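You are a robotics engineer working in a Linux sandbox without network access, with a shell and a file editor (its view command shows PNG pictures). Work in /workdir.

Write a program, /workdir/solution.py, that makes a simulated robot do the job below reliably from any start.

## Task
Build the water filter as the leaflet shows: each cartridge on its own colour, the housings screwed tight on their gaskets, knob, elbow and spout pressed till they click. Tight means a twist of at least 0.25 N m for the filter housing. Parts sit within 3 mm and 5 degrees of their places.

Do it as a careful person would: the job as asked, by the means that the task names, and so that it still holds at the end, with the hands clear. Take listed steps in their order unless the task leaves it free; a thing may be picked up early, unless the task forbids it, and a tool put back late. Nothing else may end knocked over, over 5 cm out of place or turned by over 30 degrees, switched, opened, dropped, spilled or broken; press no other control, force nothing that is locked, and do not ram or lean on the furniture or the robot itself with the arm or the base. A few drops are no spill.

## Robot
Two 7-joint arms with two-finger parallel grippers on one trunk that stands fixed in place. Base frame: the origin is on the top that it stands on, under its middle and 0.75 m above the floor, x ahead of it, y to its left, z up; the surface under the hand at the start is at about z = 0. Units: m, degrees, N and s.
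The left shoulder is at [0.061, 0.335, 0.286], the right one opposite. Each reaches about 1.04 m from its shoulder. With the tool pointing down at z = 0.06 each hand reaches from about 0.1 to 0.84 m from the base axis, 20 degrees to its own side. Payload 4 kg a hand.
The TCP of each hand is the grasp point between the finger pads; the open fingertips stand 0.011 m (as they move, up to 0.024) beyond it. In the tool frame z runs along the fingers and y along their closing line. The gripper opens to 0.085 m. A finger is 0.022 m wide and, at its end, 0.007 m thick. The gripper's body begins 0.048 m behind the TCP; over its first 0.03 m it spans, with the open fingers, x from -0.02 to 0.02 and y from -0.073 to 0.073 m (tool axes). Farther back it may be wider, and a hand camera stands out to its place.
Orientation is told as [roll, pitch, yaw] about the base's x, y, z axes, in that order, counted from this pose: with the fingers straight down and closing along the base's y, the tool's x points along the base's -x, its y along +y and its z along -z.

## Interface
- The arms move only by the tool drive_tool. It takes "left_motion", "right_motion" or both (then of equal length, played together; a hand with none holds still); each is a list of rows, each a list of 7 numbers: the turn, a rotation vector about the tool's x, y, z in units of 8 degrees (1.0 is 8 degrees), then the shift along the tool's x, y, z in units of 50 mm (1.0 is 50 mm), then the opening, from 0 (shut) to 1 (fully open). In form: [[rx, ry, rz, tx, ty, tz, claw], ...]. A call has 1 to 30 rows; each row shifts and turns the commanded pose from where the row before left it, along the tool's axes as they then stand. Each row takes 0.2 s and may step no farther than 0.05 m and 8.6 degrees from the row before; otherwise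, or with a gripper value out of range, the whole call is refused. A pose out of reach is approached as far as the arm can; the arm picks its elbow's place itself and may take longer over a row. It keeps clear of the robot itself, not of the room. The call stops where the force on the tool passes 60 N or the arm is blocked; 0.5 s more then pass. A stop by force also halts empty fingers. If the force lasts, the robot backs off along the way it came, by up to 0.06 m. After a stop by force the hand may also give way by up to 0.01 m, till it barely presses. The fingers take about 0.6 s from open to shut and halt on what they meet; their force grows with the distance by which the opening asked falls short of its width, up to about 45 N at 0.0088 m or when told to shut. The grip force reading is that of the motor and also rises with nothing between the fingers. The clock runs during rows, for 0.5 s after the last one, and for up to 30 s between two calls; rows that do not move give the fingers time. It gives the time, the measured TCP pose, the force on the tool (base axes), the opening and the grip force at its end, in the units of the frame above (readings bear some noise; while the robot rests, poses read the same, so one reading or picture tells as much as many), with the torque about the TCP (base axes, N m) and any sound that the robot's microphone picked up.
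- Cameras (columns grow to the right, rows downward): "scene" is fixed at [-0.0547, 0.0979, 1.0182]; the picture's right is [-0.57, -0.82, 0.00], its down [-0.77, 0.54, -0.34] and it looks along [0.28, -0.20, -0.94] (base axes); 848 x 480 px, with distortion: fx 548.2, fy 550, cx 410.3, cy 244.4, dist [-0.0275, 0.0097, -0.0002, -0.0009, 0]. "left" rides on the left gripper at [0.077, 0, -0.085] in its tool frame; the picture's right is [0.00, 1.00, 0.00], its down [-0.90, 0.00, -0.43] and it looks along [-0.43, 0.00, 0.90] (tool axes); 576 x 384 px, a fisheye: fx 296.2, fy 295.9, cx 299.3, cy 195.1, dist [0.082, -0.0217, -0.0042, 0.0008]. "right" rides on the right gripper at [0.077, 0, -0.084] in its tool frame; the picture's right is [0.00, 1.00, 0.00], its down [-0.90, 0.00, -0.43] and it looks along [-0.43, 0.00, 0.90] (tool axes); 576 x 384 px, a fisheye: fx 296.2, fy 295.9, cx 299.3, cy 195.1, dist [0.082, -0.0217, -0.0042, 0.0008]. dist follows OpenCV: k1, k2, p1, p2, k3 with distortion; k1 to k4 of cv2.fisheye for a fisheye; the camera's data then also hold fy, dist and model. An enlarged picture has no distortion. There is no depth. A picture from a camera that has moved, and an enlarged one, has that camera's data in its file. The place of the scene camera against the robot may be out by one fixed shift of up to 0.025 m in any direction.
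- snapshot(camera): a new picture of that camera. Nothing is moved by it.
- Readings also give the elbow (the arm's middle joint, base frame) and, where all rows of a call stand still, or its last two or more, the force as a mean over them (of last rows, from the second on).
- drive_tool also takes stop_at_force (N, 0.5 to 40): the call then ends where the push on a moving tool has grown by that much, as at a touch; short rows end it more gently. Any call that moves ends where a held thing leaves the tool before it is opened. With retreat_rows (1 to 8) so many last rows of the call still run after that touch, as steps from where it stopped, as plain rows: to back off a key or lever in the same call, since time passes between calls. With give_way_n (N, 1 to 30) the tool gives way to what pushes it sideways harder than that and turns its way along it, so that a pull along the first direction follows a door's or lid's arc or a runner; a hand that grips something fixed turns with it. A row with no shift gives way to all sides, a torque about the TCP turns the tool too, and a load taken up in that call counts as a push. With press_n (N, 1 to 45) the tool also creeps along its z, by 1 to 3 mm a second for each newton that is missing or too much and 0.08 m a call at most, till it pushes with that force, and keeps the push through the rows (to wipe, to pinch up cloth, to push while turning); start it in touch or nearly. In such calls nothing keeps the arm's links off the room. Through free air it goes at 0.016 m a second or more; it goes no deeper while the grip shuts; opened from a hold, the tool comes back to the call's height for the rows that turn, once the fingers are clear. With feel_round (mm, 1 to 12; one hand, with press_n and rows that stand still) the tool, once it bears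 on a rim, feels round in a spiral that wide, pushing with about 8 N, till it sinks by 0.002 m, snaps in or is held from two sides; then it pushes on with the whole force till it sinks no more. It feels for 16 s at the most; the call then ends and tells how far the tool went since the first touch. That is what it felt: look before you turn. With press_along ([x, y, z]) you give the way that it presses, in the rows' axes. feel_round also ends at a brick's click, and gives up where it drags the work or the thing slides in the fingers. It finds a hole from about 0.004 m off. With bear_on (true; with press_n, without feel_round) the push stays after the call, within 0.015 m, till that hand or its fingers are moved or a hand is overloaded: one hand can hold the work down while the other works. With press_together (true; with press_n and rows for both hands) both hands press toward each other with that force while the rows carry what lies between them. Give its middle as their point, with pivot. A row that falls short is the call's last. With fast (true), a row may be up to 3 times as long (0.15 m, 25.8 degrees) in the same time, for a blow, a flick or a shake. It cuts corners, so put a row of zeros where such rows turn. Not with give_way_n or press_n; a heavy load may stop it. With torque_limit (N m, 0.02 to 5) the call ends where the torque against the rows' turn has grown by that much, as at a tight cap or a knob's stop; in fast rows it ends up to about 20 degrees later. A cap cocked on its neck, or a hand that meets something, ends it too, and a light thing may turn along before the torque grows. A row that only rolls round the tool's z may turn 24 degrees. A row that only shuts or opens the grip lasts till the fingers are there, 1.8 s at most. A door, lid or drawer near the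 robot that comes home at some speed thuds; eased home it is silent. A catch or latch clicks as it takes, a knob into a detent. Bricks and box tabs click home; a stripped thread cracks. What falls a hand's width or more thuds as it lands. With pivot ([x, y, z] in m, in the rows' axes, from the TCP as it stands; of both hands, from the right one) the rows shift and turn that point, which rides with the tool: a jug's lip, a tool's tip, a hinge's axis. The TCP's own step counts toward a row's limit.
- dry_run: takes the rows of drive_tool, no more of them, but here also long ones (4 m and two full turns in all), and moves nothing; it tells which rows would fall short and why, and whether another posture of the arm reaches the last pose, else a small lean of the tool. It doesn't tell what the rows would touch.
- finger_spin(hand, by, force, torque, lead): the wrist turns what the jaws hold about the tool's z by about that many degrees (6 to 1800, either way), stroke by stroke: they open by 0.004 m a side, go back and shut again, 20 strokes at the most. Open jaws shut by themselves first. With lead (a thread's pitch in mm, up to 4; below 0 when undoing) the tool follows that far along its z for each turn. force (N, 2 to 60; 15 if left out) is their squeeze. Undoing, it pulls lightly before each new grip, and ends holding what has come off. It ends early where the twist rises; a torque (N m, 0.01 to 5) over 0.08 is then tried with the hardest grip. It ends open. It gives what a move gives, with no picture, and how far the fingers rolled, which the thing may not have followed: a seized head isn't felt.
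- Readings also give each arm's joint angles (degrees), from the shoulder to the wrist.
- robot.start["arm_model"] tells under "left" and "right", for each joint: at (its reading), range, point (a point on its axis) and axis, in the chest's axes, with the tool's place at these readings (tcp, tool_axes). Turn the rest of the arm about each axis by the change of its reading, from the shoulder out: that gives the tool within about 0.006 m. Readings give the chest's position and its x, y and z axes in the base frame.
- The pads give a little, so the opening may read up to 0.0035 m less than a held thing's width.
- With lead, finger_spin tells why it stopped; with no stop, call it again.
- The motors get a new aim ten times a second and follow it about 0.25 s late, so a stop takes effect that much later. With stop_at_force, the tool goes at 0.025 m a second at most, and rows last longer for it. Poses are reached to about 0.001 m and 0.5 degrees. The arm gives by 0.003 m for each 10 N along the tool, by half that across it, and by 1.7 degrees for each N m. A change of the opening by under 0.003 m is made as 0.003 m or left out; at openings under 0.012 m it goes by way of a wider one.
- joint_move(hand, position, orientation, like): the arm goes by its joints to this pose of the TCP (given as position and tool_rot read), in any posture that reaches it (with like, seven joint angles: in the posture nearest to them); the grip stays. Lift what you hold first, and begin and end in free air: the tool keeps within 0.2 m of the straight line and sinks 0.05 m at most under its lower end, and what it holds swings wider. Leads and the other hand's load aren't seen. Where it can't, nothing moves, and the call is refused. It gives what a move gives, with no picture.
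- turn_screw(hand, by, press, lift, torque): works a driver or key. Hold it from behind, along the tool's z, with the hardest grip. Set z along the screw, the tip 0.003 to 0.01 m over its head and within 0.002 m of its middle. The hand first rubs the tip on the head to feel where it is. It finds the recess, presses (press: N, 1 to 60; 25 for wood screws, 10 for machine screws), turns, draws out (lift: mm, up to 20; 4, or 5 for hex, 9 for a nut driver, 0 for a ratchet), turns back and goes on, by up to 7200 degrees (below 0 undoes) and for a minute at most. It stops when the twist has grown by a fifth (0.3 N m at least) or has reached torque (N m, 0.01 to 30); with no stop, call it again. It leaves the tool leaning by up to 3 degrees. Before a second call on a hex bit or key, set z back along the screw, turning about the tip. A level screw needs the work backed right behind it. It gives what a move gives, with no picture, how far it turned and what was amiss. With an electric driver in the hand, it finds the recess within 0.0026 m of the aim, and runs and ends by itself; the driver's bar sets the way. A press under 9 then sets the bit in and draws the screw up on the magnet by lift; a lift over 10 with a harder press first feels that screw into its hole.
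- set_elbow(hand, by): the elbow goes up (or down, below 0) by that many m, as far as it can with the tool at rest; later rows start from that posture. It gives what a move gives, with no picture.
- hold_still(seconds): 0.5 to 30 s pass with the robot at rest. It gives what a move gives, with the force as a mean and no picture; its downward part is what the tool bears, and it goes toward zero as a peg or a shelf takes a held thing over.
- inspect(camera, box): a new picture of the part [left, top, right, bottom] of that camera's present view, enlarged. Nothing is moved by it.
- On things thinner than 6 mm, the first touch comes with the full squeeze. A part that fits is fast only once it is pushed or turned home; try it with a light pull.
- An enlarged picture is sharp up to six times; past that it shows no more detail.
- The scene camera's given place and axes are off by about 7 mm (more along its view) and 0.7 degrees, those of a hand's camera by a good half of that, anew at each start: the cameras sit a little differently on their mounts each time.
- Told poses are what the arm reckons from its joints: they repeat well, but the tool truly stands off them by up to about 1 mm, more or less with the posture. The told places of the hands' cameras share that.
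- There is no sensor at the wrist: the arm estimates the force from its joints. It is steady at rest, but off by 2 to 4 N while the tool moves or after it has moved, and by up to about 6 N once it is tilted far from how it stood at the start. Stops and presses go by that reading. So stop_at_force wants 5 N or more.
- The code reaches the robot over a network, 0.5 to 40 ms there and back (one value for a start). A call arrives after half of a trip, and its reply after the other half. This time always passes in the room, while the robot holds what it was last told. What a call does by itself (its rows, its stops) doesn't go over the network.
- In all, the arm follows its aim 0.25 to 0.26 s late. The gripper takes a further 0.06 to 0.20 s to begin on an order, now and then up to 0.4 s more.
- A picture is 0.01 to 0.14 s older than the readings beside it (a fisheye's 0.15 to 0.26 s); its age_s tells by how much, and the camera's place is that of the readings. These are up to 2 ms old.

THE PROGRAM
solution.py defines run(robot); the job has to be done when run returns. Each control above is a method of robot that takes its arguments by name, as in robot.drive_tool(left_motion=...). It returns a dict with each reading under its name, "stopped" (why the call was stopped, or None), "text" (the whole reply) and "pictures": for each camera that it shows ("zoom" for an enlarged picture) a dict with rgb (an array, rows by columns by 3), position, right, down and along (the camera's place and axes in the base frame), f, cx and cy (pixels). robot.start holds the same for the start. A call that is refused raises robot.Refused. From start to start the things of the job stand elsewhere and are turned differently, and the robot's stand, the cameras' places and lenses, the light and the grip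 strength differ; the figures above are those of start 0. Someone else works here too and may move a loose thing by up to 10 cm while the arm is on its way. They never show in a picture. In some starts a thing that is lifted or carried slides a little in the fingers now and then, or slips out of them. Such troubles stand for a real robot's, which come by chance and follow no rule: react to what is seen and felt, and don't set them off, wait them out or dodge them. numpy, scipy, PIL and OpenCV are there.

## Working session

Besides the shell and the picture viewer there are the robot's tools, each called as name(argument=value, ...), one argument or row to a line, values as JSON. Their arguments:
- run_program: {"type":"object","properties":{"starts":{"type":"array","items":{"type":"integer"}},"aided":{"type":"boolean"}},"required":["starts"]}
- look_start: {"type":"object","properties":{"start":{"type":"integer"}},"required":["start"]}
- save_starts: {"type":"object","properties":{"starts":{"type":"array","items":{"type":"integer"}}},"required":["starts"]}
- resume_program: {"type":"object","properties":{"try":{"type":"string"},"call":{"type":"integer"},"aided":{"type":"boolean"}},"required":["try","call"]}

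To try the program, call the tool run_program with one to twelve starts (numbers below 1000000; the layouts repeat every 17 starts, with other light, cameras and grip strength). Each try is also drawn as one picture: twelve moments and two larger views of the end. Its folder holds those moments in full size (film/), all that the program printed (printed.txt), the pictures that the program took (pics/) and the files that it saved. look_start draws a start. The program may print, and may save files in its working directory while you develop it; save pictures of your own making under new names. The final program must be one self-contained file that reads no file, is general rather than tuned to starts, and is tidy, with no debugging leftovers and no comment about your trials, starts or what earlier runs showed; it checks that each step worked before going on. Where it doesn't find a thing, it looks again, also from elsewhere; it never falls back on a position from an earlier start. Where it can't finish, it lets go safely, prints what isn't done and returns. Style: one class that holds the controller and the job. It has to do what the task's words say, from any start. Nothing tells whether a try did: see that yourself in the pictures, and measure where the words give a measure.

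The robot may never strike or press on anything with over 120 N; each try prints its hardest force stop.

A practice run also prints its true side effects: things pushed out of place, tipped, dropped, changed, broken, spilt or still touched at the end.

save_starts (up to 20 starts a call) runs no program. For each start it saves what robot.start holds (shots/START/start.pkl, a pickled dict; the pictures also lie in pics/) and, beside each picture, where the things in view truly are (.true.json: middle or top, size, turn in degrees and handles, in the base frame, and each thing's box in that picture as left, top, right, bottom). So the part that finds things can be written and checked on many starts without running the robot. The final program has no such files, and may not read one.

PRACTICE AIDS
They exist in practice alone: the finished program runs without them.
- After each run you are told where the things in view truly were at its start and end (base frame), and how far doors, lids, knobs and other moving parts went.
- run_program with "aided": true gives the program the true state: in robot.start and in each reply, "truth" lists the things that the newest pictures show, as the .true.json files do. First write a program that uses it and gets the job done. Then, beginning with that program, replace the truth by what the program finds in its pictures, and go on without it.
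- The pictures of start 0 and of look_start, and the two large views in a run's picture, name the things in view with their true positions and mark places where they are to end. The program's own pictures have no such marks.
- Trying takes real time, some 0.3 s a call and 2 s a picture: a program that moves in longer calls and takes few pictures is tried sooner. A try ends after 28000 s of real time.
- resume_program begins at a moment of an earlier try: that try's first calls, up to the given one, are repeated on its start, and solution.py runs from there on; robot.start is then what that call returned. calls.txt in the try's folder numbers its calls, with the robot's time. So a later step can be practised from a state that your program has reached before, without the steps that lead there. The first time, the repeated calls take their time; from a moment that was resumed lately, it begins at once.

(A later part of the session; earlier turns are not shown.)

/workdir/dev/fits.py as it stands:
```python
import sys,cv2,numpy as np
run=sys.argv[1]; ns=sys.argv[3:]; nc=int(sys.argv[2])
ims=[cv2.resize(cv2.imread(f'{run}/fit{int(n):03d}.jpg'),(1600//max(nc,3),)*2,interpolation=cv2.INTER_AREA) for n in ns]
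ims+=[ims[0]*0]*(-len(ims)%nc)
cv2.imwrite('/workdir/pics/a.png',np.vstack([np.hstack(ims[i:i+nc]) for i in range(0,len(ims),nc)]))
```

```bash
cd /workdir; cat src/c_parts.py; cat src/d_space.py
```

```text
# ---------------------------------------------------------------- the parts and the gripper
# A part's frame has its origin under its foot and z along its axis. Nose and nozzle point along y.

NECKS = [shift(x, -0.028) for x in (-0.088, 0.0, 0.088)]
INLET, STEM, OUTLET = shift(-0.110, 0.042), shift(0.044, 0.042), shift(0.110, 0.042)
TRAY_FLOOR, DECK, RIM = 0.004, 0.030, 0.046
THREAD_START, PITCH = 0.042, 0.003
STROKE, TIGHT = 120, 0.45  # degrees and N m, for screwing
FULL_OPENING, FINGER_ROOM = 0.085, 0.014
CAMERA = (0.077, 0, -0.085)  # in the tool frame


def lattice(low, high, step=0.003):
    axes = [np.linspace(a, b, 1 + int(np.ceil(abs(b - a) / step))) for a, b in zip(low, high)]
    return np.stack(np.meshgrid(*axes), -1).reshape(-1, 3)


def rod(radius, low, high, step=0.003):
    points = lattice((-radius, -radius, low), (radius, radius, high), step)
    points[:, :2] *= radius / np.maximum(norm(points[:, :2], axis=1, keepdims=True), radius)
    return points


def gripper_pieces(opening):
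    """The hand as convex clouds of points, in the tool frame: four for each finger, then its body."""
    inner, tip = opening / 2, fingertip(opening)
    swing = np.degrees(np.arctan2(inner - 0.0049, tip + 0.0325))
    knuckle = apply(shift(y=0.0306, z=-0.083) @ turn(X, 41.2 - swing), (0, 0.0315, -0.0041))
    link = np.linspace(knuckle, (0, inner + 0.0257, tip - 0.051), 6)[:, None]
    finger = [lattice((-0.011, inner, tip - 0.005), (0.011, inner + 0.007, tip), 0.008),
              lattice((-0.011, inner, tip - 0.038), (0.011, inner + 0.013, tip - 0.005), 0.012),
              lattice((-0.018, inner + 0.006, tip - 0.055), (0.018, inner + 0.026, tip - 0.042), 0.014),
              (link + lattice((-0.014, -0.007, 0), (0.014, 0.007, 0.005), 0.014)).reshape(-1, 3)]
    body = [lattice((-0.021, -0.045, -0.095), (0.021, 0.045, -0.049), 0.012),
            lattice((0.035, -0.018, -0.125), (0.103, 0.018, -0.08), 0.015),
            lattice((0.04, -0.05, -0.19), (0.095, 0.05, -0.135), 0.03),
            rod(0.04, -0.15, -0.08, 0.018), rod(0.05, -0.33, -0.15, 0.03)]
    return finger + [piece * [1, -1, 1] for piece in finger] + body


def grasps(width, lows, pitches, spins, offset=0.0, dip=None):
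    """Styles of grasp, each a row of tool poses in a part's frame. The pads end at the height low.

    A round part may be put down in another spin than it was taken in; for others each spin is a style of its own.
    A dip makes them grasps for a fallen part: the pads then reach only so far past its axis.
    """
    styles = []
    for low, pitch, row in product(lows, pitches, [spins] if spins is ROUND else spins[:, None]):
        sin, cos = abs(np.sin(np.radians(pitch))), np.cos(np.radians(pitch))
        back = np.sign(pitch) * (0.008 * sin + 0.011 * abs(cos) - dip) if dip else 0
        poses = (shift(y=offset, z=low + 0.008 * cos + 0.011 * sin) @ turn(Z, row) @ shift(x=back) @ turn(Y, pitch)
                 @ DOWN @ shift(z=0.008 - fingertip(width)))
        styles.append(Record(width=width, poses=poses, drawback=0.5 if dip else 0))
    return styles


def finger_wires():
    """The edges of the fully open finger pads that a hand's own camera sees."""
    lines = [((0.011, 0.049, -0.025), (0.011, 0.049, 0.006)), ((0.011, 0.0439, -0.025), (0.011, 0.0439, 0.006)),
             ((-0.011, 0.0425, -0.02), (-0.011, 0.0425, 0.006)), ((-0.006, 0.0425, 0.0111), (0.006, 0.0425, 0.0111)),
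             ((0.011, 0.0444, -0.0264), (0.011, 0.0485, -0.0264)), ((0.0098, 0.044, 0.00926), (0.0098, 0.048, 0.00926))]
    pad = np.vstack([edge(a, b, X, X, 12) for a, b in lines])
    return [placed(np.diag([1, -1, 1, 1]), pad), pad]


def base_wires():
    necks = [placed(neck, ring(0.045, 0.0186, out=-1), ring(0.0462, 0.0233, count=12), ring(0.0488, 0.0051, count=8))
             for neck in NECKS]
    slab = [rectangle(0.136, 0.061, z, up, 20, 0.004) for z, up in ((0.026, 1), (0.007, -1))]
    return np.vstack([*necks, *slab, placed(INLET, ring(0.046, 0.0119, count=16)),
                      placed(STEM, ring(0.043, 0.0103, count=8)),
                      placed(OUTLET, ring(0.0485, 0.013, count=8), ring(0.0467, 0.0073, count=8))])


def elbow_wires():
    corner = edge((0.0066, 0.0066, 0.0202), (0.0066, 0.0066, 0.0364), X, Y, 6, 0.002)
    nose = placed(shift(z=0.0291) @ turn(X, -90), tube((0, 0, 0.010), (0, 0, 0.021), 0.0073, 6),
                  ring(0.0214, 0.0073, count=16), ring(0.0253, 0.0052, count=12))
    return np.vstack([nose, *(placed(turn(Z, 90 * k), corner) for k in range(4)),
                      rectangle(0.0066, 0.0066, 0.0364, 1, 6, 0.002), rectangle(0.0066, 0.0066, 0.0202, -1, 6, 0.002)])


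def gooseneck_wires():
    bends = apply(shift(y=0.025, z=0.1105) @ turn(X, np.arange(0, -181, -30)), (0, -0.025, 0))
    return np.vstack([tube(a, b, 0.004, 3) for a, b in zip(bends, [*bends[1:], (0, 0.05, 0.099)])])


def spout_wires():
    return np.vstack([ring(0.0195, 0.0092, up=-1, count=16), tube((0, 0, 0.021), (0, 0, 0.047), 0.0091, 7),
                      ring(0.0496, 0.0091, up=0, count=20), ring(0.052, 0.008, out=0, count=16),
                      tube((0, 0, 0.054), (0, 0, 0.1105), 0.004, 12), gooseneck_wires()])


def housing_wires():
    return np.vstack([ring(0, 0.029, up=-1), ring(0, 0.0245, -1, 0), ring(0.016, 0.029, up=0, count=12),
                      ring(0.016, 0.0264, up=0, count=12), tube((0, 0, 0.018), (0, 0, 0.072), 0.028, 10),
                      ring(0.0927, 0.0282, up=0), ring(0.097, 0.0282), ring(0.1, 0.0252, out=0)])


def lying(height, *turns):
    return [shift(z=height) @ turn(axis, angle) for axis, angle in turns]


def part(name, wires, pieces, rests, styles=(), crown=None, **traits):
    """A kind of part. Its crown, if it has one, had better not hide its foot from the camera of the hand that holds it.

    The first usual of its rests are how it is laid out; if it is propped, the first one needs a holder or rack.
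    It is searched for on a grid of this step, is taken for found above the score sure, and upright it may stray
    by play in height and tilt. The open fingers leave room and come and go lengthwise by standoff; the shut ones
    are asked to squeeze. Hover, mouth and home are heights of its foot over its seat: where it is lined up, where
    it enters and where it ends. One that snaps is highest at y = peak.
    """
    points = np.vstack(pieces)
    in_hand = [apply(inv(style.poses[0]), points) for style in styles]
    styles = [style for style, held in zip(styles, in_hand) if held[abs(held[:, 0]) < 0.024, 2].min() > -0.045]
    poses, widths, drawbacks = (np.array([getattr(style, key) for style in styles], float)
                                for key in ("poses", "width", "drawback"))
    if crown is not None:
        drawbacks += [9 * (norm(np.cross(crown, eye / norm(eye)), axis=1).min() < 0.003)
                      for eye in apply(poses[:, 0], CAMERA)]
    defaults = dict(count=1, round=True, stem=[], contrasts=[], usual=1, propped=False, step=0.004,
                    play=(0.002, 0.5, 0.5), room=FINGER_ROOM, standoff=0, squeeze=0, hover=0.08, mouth=RIM, home=DECK,
                    snaps=False, peak=0)
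    return Record(name=name, wires=wires, pieces=pieces, rests=rests, grasps=poses, widths=widths, drawbacks=drawbacks,
                  top=points[:, 2].max(), radius=norm(points - (points.min(0) + points.max(0)) / 2, axis=1).max(),
                  **{**defaults, **traits})


ROUND, ACROSS, ALONG = np.arange(0, 360, 10), np.array([90, 270]), np.array([0, 180])
SLANTS = np.array([pitch for pitch in range(-144, 145, 6) if abs(pitch) > 20])
UPRIGHT = shift()
LIGHT, DARK, RED, BLUE = (0.3, 0.4, 0.3), (-0.3, -0.4, -0.3), (1, -1, 0), (-1, 0, 1)
FINGERS = finger_wires()
BASE = part(
    "base", base_wires(), rests=[UPRIGHT], round=False, step=0.008, sure=0.4, play=(0.001, 0.15, 0.15),
    contrasts=[contrast(DARK, 0.4, *((placed(neck, ring(0.04, 0.009, count=2)), placed(neck, ring(DECK, 0.04, count=2)))
                                     for neck in NECKS)),
               contrast(BLUE, 0.3, [placed(INLET, ring(RIM, r, count=4)) for r in (0.0095, 0.022)])],
    pieces=[lattice((-0.14, -0.065, 0), (0.14, 0.065, DECK)), apply(STEM, rod(0.0105, DECK, 0.056)),
            *(apply(neck, rod(0.024, DECK, 0.05)) for neck in NECKS),
            *(apply(neck @ turn(Z, way), lattice((0.01, -0.006, 0.042), (0.0225, 0.006, RIM), 0.02))
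              for neck in NECKS for way in range(0, 360, 30)),
            *(apply(port, rod(0.0135, DECK, 0.05)) for port in (INLET, OUTLET))])
ELBOW = part(
    "elbow", elbow_wires(), stem=[tube((0, 0, 0.003), (0, 0, 0.011), 0.0057, 5), ring(0.0024, 0.0057, -1, count=20)],
    rests=[UPRIGHT, *lying(0.009, (Y, 90), (Y, -90), (X, 90)), *lying(0.038, (Y, 180))], round=False, sure=0.33,
    contrasts=[contrast(BLUE, 0.3, [tube((0, -0.005, 0.029), (0, 0.019, 0.029), r, 2) for r in (0.003, 0.018)])],
    pieces=[rod(0.006, 0, 0.018), lattice((-0.009, -0.009, 0.018), (0.009, 0.026, 0.038))],
    styles=[*grasps(0.018, [0.021], np.arange(-54, 55, 3), ACROSS),
            *grasps(0.0346, [0.021], np.arange(-54, 55, 3), ALONG, offset=0.0083),
            *grasps(0.018, [0.019], SLANTS, ACROSS, dip=0.007),
            *grasps(0.0346, [0.018], SLANTS, ALONG, offset=0.0083, dip=0.008)],
    crown=rod(0.009, 0.038, 0.038), propped=True, play=(0.0002, 0.5, 0.5), hover=0.075, snaps=True)
KNOB = part(
    "knob", np.vstack([ring(0.0205, 0.0119, rounding=0.001), ring(0, 0.013, up=-1),
                       tube((0, 0, 0.002), (0, 0, 0.018), 0.013, 5)]),
    rests=[UPRIGHT, *lying(0.013, (Y, 90))], sure=0.4,
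    contrasts=[contrast(DARK, 0.3, [ring(0.011, r, 0, 0, 6) for r in (0.007, 0.024)])],
    pieces=[rod(0.013, 0, 0.022)],
    styles=[*grasps(0.026, [0.008], np.arange(-54, 55, 6), ROUND), *grasps(0.026, [0.001], SLANTS, ROUND, dip=0.007)],
    hover=0.085, mouth=0.056, home=0.042, snaps=True)
GASKET = part(
    "gasket", np.vstack([ring(0.0015 + up * 0.0013, 0.0264 + out * 0.0019, up, out, 36, 0.0002)
                         for up in (1, -1) for out in (1, -1)]),
    count=3, rests=[shift(z=0.008), UPRIGHT], propped=True, sure=0.3, play=(0.002, 5, 5),
    contrasts=[contrast(RED, 0.25, [ring(0.002, r, 0, 0, 8) for r in (0.0264, 0.035)])],
    pieces=[rod(0.0285, 0, 0.003)], room=0.0065, squeeze=0.0035,
    styles=[Record(width=0.0065, poses=turn(Z, ROUND) @ shift(y=0.0252, z=0.0246) @ DOWN, drawback=0)])
CARTRIDGE = part(
    "cartridge", np.vstack([ring(0.085, 0.0181), ring(0.085, 0.0066, out=0, count=12), ring(0.077, 0.0181, up=0),
                            ring(0, 0.0181, up=-1), ring(0.0075, 0.0181, up=0, count=12),
                            tube((0, 0, 0.008), (0, 0, 0.077), 0.0178)]),
    count=3, rests=[UPRIGHT, *lying(0.0175, (Y, 90))], sure=0.45,
    pieces=[rod(0.0175, 0, 0.05), rod(0.0175, 0.05, 0.085)],
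    styles=[*grasps(0.035, [0.052], np.arange(-56, 57, 8), ROUND), *grasps(0.035, [0.048], SLANTS, ROUND, dip=0.005)],
    mouth=0.049)
HOUSING = part(
    "housing", housing_wires(), count=3, rests=[UPRIGHT, *lying(0.028, (Y, 90))], usual=2, step=0.005, sure=0.3,
    contrasts=[contrast(LIGHT, 0.2, [ring(0.1, r, out=0, count=8) for r in (0.019, 0.036)], leans=(0, 45)),
               contrast(LIGHT, 0.2, [ring(z, 0.028, 0, count=9) for z in (0.009, 0.03)], leans=(45, 180)),
               contrast(BLUE, 0.1, [tube((0, 0, 0.015), (0, 0, 0.07), r, 3) for r in (0.017, 0.038)], leans=(45, 180))],
    pieces=[rod(0.029, 0, 0.06), rod(0.0285, 0.06, 0.1)],
    styles=[*grasps(0.0553, [0.07, 0.052, 0.03], np.arange(-136, 137, 8), ROUND)], hover=0.135, home=0.033)
SPOUT = part(
    "spout", spout_wires(), stem=[tube((0, 0, 0.002), (0, 0, 0.012), 0.0065, 4), ring(0.0008, 0.0065, -1, count=20)],
    rests=[turn(X, -3), *(shift(z=0.011) @ turn(Y, 92.4 * side) @ turn(Z, -3.3 * side) for side in (1, -1))],
    round=False, step=0.005, sure=0.28, contrasts=[edged(gooseneck_wires()[::2])],
    pieces=[rod(0.0095, 0, 0.05), rod(0.0045, 0.05, 0.11), lattice((-0.0045, -0.0045, 0.1), (0.0045, 0.0545, 0.14))],
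    styles=[*grasps(0.009, [0.072], np.arange(-48, 49, 3), ACROSS, offset=0.004),
            *grasps(0.009, [0.056, 0.07], SLANTS[abs(SLANTS) > 35], ALONG, dip=0.0055)],
    crown=lattice((0, 0.01, 0.095), (0, 0.055, 0.14)), propped=True, play=(0.0005, 0.3, 0.3), standoff=0.035,
    mouth=0.049, snaps=True, peak=0.025)
PARTS = (HOUSING, GASKET, CARTRIDGE, KNOB, ELBOW, SPOUT)
HOLDERS = {name: part("holder", np.vstack([ring(height, radius), ring(height, bore, out=0), ring(0, radius, up=-1)]),
                      pieces=[rod(radius, 0, height)], rests=[UPRIGHT], play=(0.0005, 0.3, 0.3))
           for name, height, radius, bore in (("elbow", 0.0138, 0.0096, 0.0062), ("spout", 0.0168, 0.011, 0.0072))}
COLUMN = Record(name="column", pieces=[rod(0.052, z, z + 0.04, 0.004) for z in np.arange(0, 0.35, 0.04)])


def body(kind, pose):
    return apply(pose, np.vstack(kind.pieces))


def middle(kind, pose):
    corners = np.vstack([(piece.min(0), piece.max(0)) for piece in kind.pieces])
    return apply(pose, (corners.min(0) + corners.max(0)) / 2)


def lifts(kind):
    """A part's poses in its socket, from all the way in to just outside."""
    return shift(z=np.arange(kind.home, kind.mouth + 0.004, 0.002))


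def clashes(kind, pose, things):
    """Whether the part would reach well into one of the things."""
    core = apply(pose, np.vstack([(piece[::7] + piece.mean(0)) / 2 for piece in kind.pieces]))
    for thing in things:
        apart = norm(middle(thing.kind, thing.pose) - middle(kind, pose))
        if apart < 0.25 and cKDTree(core).query(body(thing.kind, thing.pose))[0].min() < 0.003:
            if thing.kind.name != "holder" and not (kind is GASKET and thing.kind.name == "base"):
                return True
        if apart < 0.015 and thing.kind is kind:
            return True
    return False


def rest_poses(kind, rests, places, step):
    """The part in each of these ways of resting, with its middle over each place and turned all ways."""
    poses = []
    for rest in rests:
        centred = shift(*-middle(kind, rest)[:2]) @ rest
        size = norm(apply(centred, kind.wires[:, :3])[:, :2], axis=1).max()
        count = 1 if kind.round and lean(rest) % 180 == 0 else 8 + int(4.5 * size / step)
        poses.append(shift(*places.T)[:, None] @ (turn(Z, np.arange(count) * 360 / count) @ centred))
    return np.concatenate([batch.reshape(-1, 4, 4) for batch in poses])


def new_thing(kind, pose):
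    """A thing on the table. Its grip is its pose in the hand that holds it, its seat its pose on the base."""
    return Record(kind=kind, pose=pose, origin=pose, hand=None, width=None, grip=None, seat=None, colour=None,
                  fast=False, goes=0)


# ---------------------------------------------------------------- the work space

CELL, GRID_CORNER, GRID_SIZE = 0.002, np.array([-0.5, -1.1]), (700, 900)
MARGINS, PENALTIES = (0, 0.003, 0.006, 0.012, 0.03), (np.inf, 25, 3, 1, 0.2)
TRAY_RIM, MAST = 0.012, (-0.05, 0, 0)
RESTS = {"left": shift(0.46, 0.42, 0.42) @ turn(Z, 190) @ DOWN, "right": shift(0.0, -0.63, 0.38) @ turn(Z, 80) @ DOWN}
STATIONS = np.array([(0.30, -0.40, 0), (0.24, -0.58, 0), (0.28, 0.17, 0), (0.08, -0.58, 0), (0.34, -0.14, 0),
                     (0.45, -0.5, 0), (0.2, 0.0, 0), (0.36, 0.4, 0), (0.45, 0.1, 0), (0.28, -0.74, 0)])


def cells(points):
    index = np.clip((points[..., :2] - GRID_CORNER) / CELL + 0.5, 0, np.subtract(GRID_SIZE, 1)).astype(int)
    return index[..., 0], index[..., 1]


def surroundings(front, middle_y):
    """A height map of what is kept off: the camera pole, the wall, and the leaflet that leans back from x = front."""
    x, y = np.indices(GRID_SIZE) * CELL + GRID_CORNER[:, None, None]
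    heights = np.where((x > front) & (abs(y - middle_y) < 0.3), 1.4 * (x - front), -1)
    heights[(x > 0.67) | (np.hypot(x, y) < 0.075)] = 1
    return heights.astype(np.float32)


def hand_cloud(width):
    """Points all over a hand, with its fingers both on a thing of this width and off it."""
    return np.vstack(gripper_pieces(min(width + FINGER_ROOM, FULL_OPENING)) + gripper_pieces(width)[:8])


def nearer_hand(place):
    return "left" if place[1] > -0.25 else "right"
```

```bash
cd /workdir; ls runs | tail -20; cat dev/lg.sh; cat dev/mk.sh; cat dev/debug.py; dev/lg.sh 033_start76 | awk '$0 ~ /99[0-9]\.[0-9]/ {f=1} f' | head -70 | cut -c1-220
```

```text
029_start59
030_start59
031_start59
032_start70
032_start74
032_start78
032_start81
032_start82
032_start84
033_start68
033_start69
033_start71
033_start72
033_start73
033_start75
033_start76
033_start77
033_start79
033_start80
033_start83
#!/bin/bash
# dev/lg.sh RUN [from-regex] : compact log
grep -v "      \. " /workdir/runs/$1/log.txt | awk -v p="${2:-.}" '$0~p{f=1} f' | cut -c1-170
#!/bin/bash
# dev/mk.sh final | [DROP="dict(elbow=1)"] [SEED=n] [FROM="run time"] [NSTEPS=n] dev/mk.sh [only kinds...]
cd /workdir
if [ "$1" = final ]; then cat src/[a-e]_*.py > solution.py; else (cat src/[a-e]_*.py dev/debug.py; echo "ONLY='$*'.split(); DROP=${DROP:-dict()}; SEED=${SEED:-0}; NSTEPS=${NSTEPS:-99}; TROUBLED=${TROUBLED:-0}; SKEW=${SKEW:-0}"
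python3 - $FROM <<'P'
import sys,pickle,base64
if len(sys.argv)<3: print('STATE=None')
else:
    S=pickle.load(open(f'runs/{sys.argv[1]}/states.pkl','rb')); t=min(S,key=lambda t:abs(t-float(sys.argv[2])))
    print('STATE=%r'%base64.b64encode(S[t]))
    L=[l.split() for l in open(f'runs/{sys.argv[1]}/calls.txt') if l[0].isdigit()]
    print('state at',t,'calls',[l for l in L if abs(float(l[1])-t)<.3],file=sys.stderr)
P
) > solution.py; fi
python3 -c "import runpy,os;os.chdir('/tmp');runpy.run_path('/workdir/solution.py')"


# ======== development logging ========
import re as _re, base64 as _b64, zlib as _zl, pickle as _pk, traceback as _tb, time as _tm
np.set_printoptions(precision=4, suppress=True, linewidth=250)
_LOG = open('log.txt', 'w'); _S = Record(n=0, last='', name='', job=None, fits=[], pics=0)
def _p(*a): print('%6.1f' % _S.job.state['time_s'], *a, file=_LOG, flush=True)
def _ps(p): return '(%.1f %.1f %.1f|%.1f %.1f %.1f)' % (*p[:3, 3] * 1e3, *Rotation.from_matrix(p[:3, :3]).as_rotvec(degrees=True))
def _draw(view, model, pose, text):
    im = view.rgb[:, :, ::-1].astype(np.uint8).copy(); q = project(view, model, inv(view.camera) @ pose)
    for u in q.at[0][q.seen[0]]: cv2.circle(im, (int(u[0] * 16), int(u[1] * 16)), 16, (0, 255, 255), -1, cv2.LINE_AA, 4)
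    _S.n += 1; cv2.putText(im, '%d %s' % (_S.n, text), (5, 22), 0, .7, (255, 255, 255), 2); cv2.imwrite('fit%03d.jpg' % _S.n, im)
_bf = best_fit
def best_fit(views, model, guesses, pivot=None):
    view = views[-1]; guesses = list(guesses); s, p = out = _bf(views, model, guesses, pivot); name = _S.name; poses = guesses[0][0]
    if p is None: p = poses.reshape(-1, 4, 4)[len(poses.reshape(-1,4,4))//2]
    if len(model) < 9: return out
    _draw(view, model, p, '%s %.2f' % (name, s)); _S.prev = _S.last; _S.last = '#%d %.2f' % (_S.n, s)
    _S.fits.append(dict(n=_S.n, pic=view.pic, name=name, camera=view.camera, tool=view.tool, pose=p, score=s, veil=cv2.imencode('.png', np.uint16(np.minimum(view.veil, 6) * 1e4))[1], model=model.astype(np.float32), prior=poses.reshape(-1,4,4)[len(poses.reshape(-1,4,4))//2]))
    return out
def _wrap(name, before=None, after=None):
    f = getattr(FilterBuilder, name)
    def g(self, *a, **k):
        _S.job = self; c = before(self, *a, **k) if before else None
        r = f(self, *a, **k)
        if after: after(self, r, c, *a, **k)
        return r
    setattr(FilterBuilder, name, g)
def _call(J, r, c, control, **k):
    st = J.state; h = k.get('hand') or ('left' if 'left_motion' in k else 'right' if 'right_motion' in k else None)
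    if not h: return
    ex = [l[:260] for l in st['text'].split('\n') if not l.startswith(('left', 'right', 'time_s', 'chest', 'stops so', 'stopped in'))]
    o = {a: b for a, b in k.items() if a in ('stop_at_force', 'press_n', 'feel_round')}
    _p('      .', control[0], h[0], len(k.get(h + '_motion', [])), (np.array(st[h + '_position']) * 1e3).round(1).tolist(), 'F', st[h + '_contact_force'], 'T', st[h + '_ft_torque'][2], 'w', st[h + '_gripper_width'], 'q', [round(st[h + '_joint angles'][i]) for i in (2, 6)], *o.values(), _re.sub('the force on the tool changed by as much.*', 'touch', (st['stopped'] or '').replace('stopped in ',''))[:200], *ex)
_oc = FilterBuilder.call
def _nc(J, control, **k):
    _S.job = J; rb = J.robot
    class P:
        Refused = rb.Refused
        def __getattr__(s, n):
            def f(**kk):
                J.robot = rb; r = getattr(rb, n)(**kk); J.state.update(r); _call(J, r, None, control, **k); return r
            return f
    J.robot = P()
    try: return _oc(J, control, **k)
    finally: J.robot = rb
FilterBuilder.call = _nc
def _look(J, r, c, *a, **k): _S.pics += 1; r.pic = _S.pics
_wrap('look', after=_look)
def _nm(t): _S.name = t.kind.name; return t
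_wrap('follow', lambda J, t, *a: _nm(t).pose, lambda J, r, c, t, *a: _p('   follow', t.kind.name, _S.last, r, 'd', _ps(frame(middle(t.kind, t.pose) - middle(t.kind, c), t.pose[:3, :3] @ c[:3, :3].T))))
_wrap('follow_load', lambda J, v: _nm(J.load).grip, lambda J, r, c, v: _p('   load', _S.last, r, 'd', _ps(frame(J.load.grip[:3, 3] - c[:3, 3], J.load.grip[:3, :3] @ c[:3, :3].T))))
_wrap('examine', lambda J, t, *a: _nm(t), after=lambda J, r, c, t, h, seat, *a: _p('   examine', _S.last, _ps(J.offset(t, seat)), 'lean %.1f' % lean(J.offset(t, seat)), t.fast))
_wrap('settle', after=lambda J, r, c, h, g, w=.0007: w < .001 and _p('      . settled', _ps(inv(g) @ J.tool(h))))
_wrap('note', after=lambda J, t, c, k, p, v: _p('  found', k.name, middle(k, p), 'lean %d' % lean(p), '%.2f' % likeness([J.veiled(v, t)], k, p), t.colour if k is CARTRIDGE else '', 'pic', v.pic))
_wrap('locate', lambda J, t, v: _nm(t).pose, lambda J, r, c, t, v: _p('   locate', _S.last, any(t is o for o in J.things), middle(t.kind, t.pose), 'lean %.0f' % lean(t.pose), 'd', _ps(frame(middle(t.kind, t.pose) - middle(t.kind, c), t.pose[:3, :3] @ c[:3, :3].T))))
_wrap('forget', lambda J, t: _p('   forget', t.kind.name, middle(t.kind, t.pose)))
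_wrap('bare_spots', after=lambda J, r, c: _p('   bare spots', np.round(r, 2).tolist()))
_wrap('calibrate', lambda J, h: J.mounts[h], lambda J, r, c, h: _p('calibrated', h, _ps(inv(c) @ J.mounts[h]), 'base', _ps(J.base.pose), np.round(np.float64(J.neck_colours), 2).tolist()))
_wrap('choose', after=lambda J, r, *a: _p('  plan', r.thing.kind.name, r.hand, 'cost %.1f tilt %d w %.3f' % (r.cost, 180 - lean(r.thing.pose @ r.grasp), r.width), middle(r.thing.kind, r.thing.pose), 'lean %d' % lean(r.thing.pose), '' if r.stop is None else 'via ' + _ps(r.stop)))
_wrap('install', lambda J, k, s: _p('INSTALL', k.name))
for _n in ('draw_out', 'insert', 'screw', 'push_home', 'strip_down', 'find_base', 'set_down'): _wrap(_n, lambda J, *a, _n=_n, **k: _p('  ' + _n))
_wrap('press', after=lambda J, r, *a: _p('   press', r))
_print = print
def print(*a, **k):
    _print(*a, **k)
    if 'file' not in k: _p('!!', *a)
_KINDS = {**{k.name: k for k in PARTS}, 'holder': HOLDERS['spout'], 'holder2': HOLDERS['elbow']}
class _Pick(_pk.Pickler):
    def persistent_id(s, o): return next((n for n, k in [*_KINDS.items(), *enumerate([*NECKS, INLET, STEM, OUTLET])] if k is o), None) if isinstance(o, (Record, np.ndarray)) else None
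    def reducer_override(s, o): return NotImplemented
class _Unp(_pk.Unpickler):
    def persistent_load(s, n): return _KINDS[n] if isinstance(n, str) else [*NECKS, INLET, STEM, OUTLET][n]
def _dump(J, *a):
    import io
    d = {k: v for k, v in vars(J).items() if k not in ('robot', 'troubles', 'install', 'attempt', 'prepare')}
    d['state'] = {k: v for k, v in J.state.items() if k != 'pictures'}; d['lenses'] = {h: {**l, 'rgb': np.zeros(l['rgb'].shape[:2], bool)} for h, l in J.lenses.items()}
    con = [(t, t.kind) for t in J.things if t is J.base]
    for t, k in con: t.kind = Record(**{**vars(k), 'contrasts': len(k.contrasts)})
    b = io.BytesIO(); _Pick(b).dump(d)
    for t, k in con: t.kind = k
    _S.states[J.state['time_s']] = _zl.compress(b.getvalue())
_S.states = {}; _wrap('attempt', _dump)
def _drop(J):
    t = J.load; _S.drop = None; _p('** DROP', t.kind.name, middle(t.kind, t.pose)); J.set_fingers(t.hand, t.width + max(t.kind.room, .012))
    J.forget(t); J.release(); raise RuntimeError('dropped')
def _picked(J, r, c, plan):
    t = plan.thing; _S.drop = None
    if SKEW and not t.kind.round: t.grip = t.grip @ turn(Z, SKEW)
    if not getattr(t, 'dropped', 0) and _S.dropped.count(len(J.steps)) < 1 and _S.rng.random() < DROP.get(t.kind.name, 0):
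        _S.drop = _S.rng.choice(['mid', 'mid', 'mid', 'mid', 'hover', 'low']); _S.dropped.append(len(J.steps))
_S.drop = None; _S.dropped = []; _wrap('pick', after=_picked)
_sw = FilterBuilder.swing
def _swing(J, hand, a, b):
    if _S.drop == 'mid' and J.load and J.load.hand == hand:
        _S.drop = None; _sw(J, hand, a, a + (b - a) * _S.rng.uniform(.03, 1)); _drop(J)
    _sw(J, hand, a, b)
FilterBuilder.swing = _swing
_wrap('lower', lambda J, *a: J.load and _S.drop == 'hover' and _drop(J), lambda J, *a: J.load and _S.drop == 'low' and _drop(J))
def run(robot):
    if STATE:
        import io
        J = _S.job = FilterBuilder.__new__(FilterBuilder); vars(J).update(_Unp(io.BytesIO(_zl.decompress(_b64.b64decode(STATE)))).load())
        J.robot, J.troubles = robot, (RuntimeError, robot.Refused); J.prepare = lambda h: None; J.base.kind.contrasts = BASE.contrasts[:J.base.kind.contrasts]
        _p('resumed', robot.start.get('time_s')); J.steps = J.steps[:NSTEPS]; n0 = len(J.steps)
        if TROUBLED: J.attempt = lambda k, s, t: FilterBuilder.attempt(J, k, s, t or (len(J.steps) == n0))
    else: J = _S.job = FilterBuilder(robot)
    _S.rng = np.random.default_rng(int(abs(sum(J.state['left_joint angles']) + 7 * sum(J.state['right_position'])) * 1e4) + SEED)
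    inst = J.install
    def install(k, s):
        if ONLY and k.name not in ONLY: return
        try: inst(k, s)
        except RuntimeError as e:
            if not DROP: raise
            print('FAILED', e); J.withdraw()
            for q in PARTS: q.count -= J.missing(q)
    J.install = install
    try: J.build()
    except Exception: _p(_tb.format_exc()); _print('crashed')
    _p('END cpu %d' % _tm.process_time())
    _pk.dump(_S.fits, open('fits.pkl', 'wb')); _pk.dump(_S.states, open('states.pkl', 'wb'))
 996.8    follow base #96 0.74 True d (-2.6 0.6 0.3|0.0 0.0 1.0)
 996.8    examine #97 0.57 (0.5 0.5 32.2|0.0 -0.1 0.0) lean 0.1 True
 996.8 INSTALL housing
1016.8    bare spots [[0.45, -0.53, 0.0], [0.24, -0.44, 0.0], [0.23, -0.54, 0.0], [0.46, 0.2, 0.0], [0.41, 0.29, 0.0]]
1016.8   plan housing right cost 10.8 tilt 45 w 0.055 [ 0.0097 -0.4242  0.0273] lean 90 via (204.6 -475.4 28.0|-35.2 84.9 35.2)
1031.9    follow housing #98 0.34 True d (5.7 -1.6 0.5|0.3 -0.1 2.7)
1037.1    follow housing #99 0.28 True d (0.1 0.6 0.5|0.1 -0.0 0.1)
1040.8   set_down
1061.2    load #100 0.00 False d (0.0 0.0 0.0|0.0 0.0 0.0)
1065.6 !! housing: the housing can't be put down there
1065.6   set_down
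1077.8    load #101 0.00 False d (0.0 0.0 0.0|0.0 0.0 0.0)
1082.2 !! housing: the housing can't be put down there
1082.2   set_down
1090.7    load #102 0.00 False d (0.0 0.0 0.0|0.0 0.0 0.0)
1094.5 !! housing: the housing can't be put down there
1094.5   set_down
1103.4    load #103 0.00 False d (0.0 0.0 0.0|0.0 0.0 0.0)
1107.9 !! housing: the housing can't be put down there
1107.9   set_down
1116.1    load #104 0.00 False d (0.0 0.0 0.0|0.0 0.0 0.0)
1120.6 !! housing: the housing can't be put down there
1120.6   set_down
1129.0    load #105 0.00 False d (0.0 0.0 0.0|0.0 0.0 0.0)
1132.8 !! housing: the housing can't be put down there
1132.8   set_down
1142.8    load #106 0.00 False d (0.0 0.0 0.0|0.0 0.0 0.0)
1148.0 !! housing: the housing can't be put down there
1148.0   set_down
1157.4    load #107 0.00 False d (0.0 0.0 0.0|0.0 0.0 0.0)
1161.8 !! housing: the housing can't be put down there
1161.8   set_down
1170.5    load #108 0.00 False d (0.0 0.0 0.0|0.0 0.0 0.0)
1174.3 !! housing: the housing can't be put down there
1174.3   set_down
1183.5    load #109 0.00 False d (0.0 0.0 0.0|0.0 0.0 0.0)
1188.6 !! housing: the housing can't be put down there
1188.6   set_down
1197.5    load #110 0.00 False d (0.0 0.0 0.0|0.0 0.0 0.0)
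1201.2 !! housing: the housing can't be put down there
1201.2   set_down
1209.2    load #111 0.00 False d (0.0 0.0 0.0|0.0 0.0 0.0)
1213.0 !! housing: the housing can't be put down there
1213.0   set_down
1221.2    load #112 0.00 False d (0.0 0.0 0.0|0.0 0.0 0.0)
1226.5 !! housing: the housing can't be put down there
1226.5   set_down
1234.7    load #113 0.00 False d (0.0 0.0 0.0|0.0 0.0 0.0)
1240.0 !! housing: the housing can't be put down there
1240.0   set_down
1248.4    load #114 0.00 False d (0.0 0.0 0.0|0.0 0.0 0.0)
1252.3 !! housing: the housing can't be put down there
1252.3   set_down
1260.5    load #115 0.00 False d (0.0 0.0 0.0|0.0 0.0 0.0)
1264.3 !! housing: the housing can't be put down there
1264.3 !! Stopped, as the housing couldn't be fitted. Not done: housing, spout
1264.3   set_down
1273.6    load #116 0.00 False d (0.0 0.0 0.0|0.0 0.0 0.0)
1285.5 END cpu 172
```

```bash
cd /workdir; python3 dev/fits.py runs/033_start76 3 98 99 100 101 102 103; awk '$1>=1031 && $1<=1080' runs/033_start76/log.txt | cut -c1-200 | head -60
```

```text
1031.9    follow housing #98 0.34 True d (5.7 -1.6 0.5|0.3 -0.1 2.7)
1033.2       . d r 1 [4.2, -450.2, 93.2] F [0.2, 0.5, -0.9] T 0.03 w 0.07 q [2, 2] 
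1033.2       . settled (0.3 -0.1 0.1|0.1 -0.1 -0.4)
1036.1       . d r 12 [4.6, -449.8, 36.4] F [0.5, 0.8, -0.9] T 0.12 w 0.07 q [2, 2] 8 
1037.1    follow housing #99 0.28 True d (0.1 0.6 0.5|0.1 -0.0 0.1)
1037.1       . settled (-0.1 -0.4 -0.0|0.0 0.2 -0.1)
1038.9       . d r 3 [4.7, -449.9, 36.5] F [0.6, 1.9, -0.8] T 0.07 w 0.0552 q [2, 2] 
1040.8       . d r 7 [4.2, -450.1, 66.7] F [0.5, -0.1, -1.5] T 0.07 w 0.0552 q [1, 1] 20 
1040.8   set_down
1045.3       . d r 15 [4.0, -451.2, 386.3] F [1.8, -1.5, -8.4] T -0.12 w 0.0552 q [4, 1]  the right upper arm leant on something, up to 7 N
1046.3       . d r 2 [4.0, -451.1, 386.3] F [1.8, -1.6, -8.5] T -0.11 w 0.0552 q [4, 1]  the right upper arm leant on something, up to 6 N
1047.0       . d r 2 [6.2, -453.3, 387.2] F [10.0, -10.0, -6.4] T -0.98 w 0.0552 q [12, 1]  the right upper arm leant on something, up to 15 N
1048.2       . d r 2 [7.6, -458.0, 386.1] F [18.6, -20.9, -8.2] T -1.67 w 0.0552 q [17, 1]  the right upper arm leant on something, up to 28 N
1049.2       . d r 2 [12.9, -461.8, 386.4] F [19.0, -26.2, -7.9] T -2.02 w 0.0552 q [25, 2]  the right upper arm leant on something, up to 34 N hardest press of base, trunk or arm so far: 33 N
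1050.2       . d r 2 [22.7, -466.9, 385.8] F [19.7, -24.4, -10.1] T -2.0 w 0.0552 q [38, 5]  the right upper arm leant on something, up to 34 N hardest press of base, trunk or arm so far: 33 N
1052.3       . d r 5 [-21.8, -429.9, 284.4] F [-0.6, -4.3, -3.1] T -0.01 w 0.0548 q [36, 12]  the right upper arm leant on something, up to 32 N hardest press of base, trunk or arm so far: 33 N
1053.8       . j r 0 [-15.3, -603.1, 250.4] F [-0.1, 0.8, -1.9] T 0.03 w 0.0548 q [20, -1]  the right upper arm leant on something, up to 4 N hardest press of base, trunk or arm so far: 33 N
1055.5       . j r 0 [45.1, -789.8, 290.1] F [0.7, 1.0, -3.2] T -0.06 w 0.0548 q [3, -16]  hardest press of base, trunk or arm so far: 33 N
1057.9       . j r 0 [221.0, -458.7, 279.7] F [-0.4, -0.2, -1.9] T 0.03 w 0.0548 q [1, -32]  hardest press of base, trunk or arm so far: 33 N
1060.2       . d r 9 [220.2, -459.6, 76.6] F [-0.5, 1.1, -1.3] T 0.03 w 0.0548 q [-2, -4]  hardest press of base, trunk or arm so far: 33 N
1061.2    load #100 0.00 False d (0.0 0.0 0.0|0.0 0.0 0.0)
1062.7       . d r 1 [222.2, -459.1, 61.1] F [-0.3, 1.7, -0.7] T -0.04 w 0.0548 q [-3, -2]  hardest press of base, trunk or arm so far: 33 N
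1063.4       . d r 1 [220.7, -459.6, 61.2] F [1.0, 1.7, -0.7] T -0.02 w 0.0548 q [-2, -2]  hardest press of base, trunk or arm so far: 33 N
1063.4       . settled (0.5 -0.2 -0.4|0.0 -0.1 0.0)
1064.7       . d r 27 [220.5, -459.8, 61.2] F [0.0, 1.2, -0.8] T -0.05 w 0.0548 q [-2, -2] 6 row 4 (right hand): touch hardest press of base, trunk or arm so far: 33 N
1065.6       . d r 2 [220.1, -459.0, 80.9] F [-0.1, 1.4, -2.2] T -0.16 w 0.0548 q [-1, -5]  hardest press of base, trunk or arm so far: 33 N
1065.6 !! housing: the housing can't be put down there
1065.6   set_down
1069.8       . d r 8 [219.9, -457.9, 280.8] F [1.2, 0.9, -4.1] T -0.04 w 0.0548 q [3, -32]  hardest press of base, trunk or arm so far: 33 N
1072.4       . j r 0 [43.3, -789.5, 290.0] F [0.4, 0.5, -3.5] T 0.09 w 0.0548 q [3, -15]  hardest press of base, trunk or arm so far: 33 N
1074.4       . j r 0 [4.2, -449.8, 280.0] F [-0.1, 1.5, -3.2] T -0.1 w 0.0548 q [0, 0]  hardest press of base, trunk or arm so far: 33 N
1076.7       . d r 9 [5.2, -448.4, 75.7] F [0.9, 1.6, -1.7] T 0.05 w 0.0548 q [0, -1]  hardest press of base, trunk or arm so far: 33 N
1077.8    load #101 0.00 False d (0.0 0.0 0.0|0.0 0.0 0.0)
1079.1       . d r 1 [3.7, -449.8, 61.0] F [-0.6, 1.8, -3.2] T -0.08 w 0.0548 q [0, 0]  hardest press of base, trunk or arm so far: 33 N
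1079.9       . d r 1 [4.0, -450.2, 61.8] F [-0.6, 1.4, -2.5] T -0.08 w 0.0548 q [0, 0]  hardest press of base, trunk or arm so far: 33 N
1079.9       . settled (0.2 -0.0 -0.6|0.4 0.1 -0.1)
```

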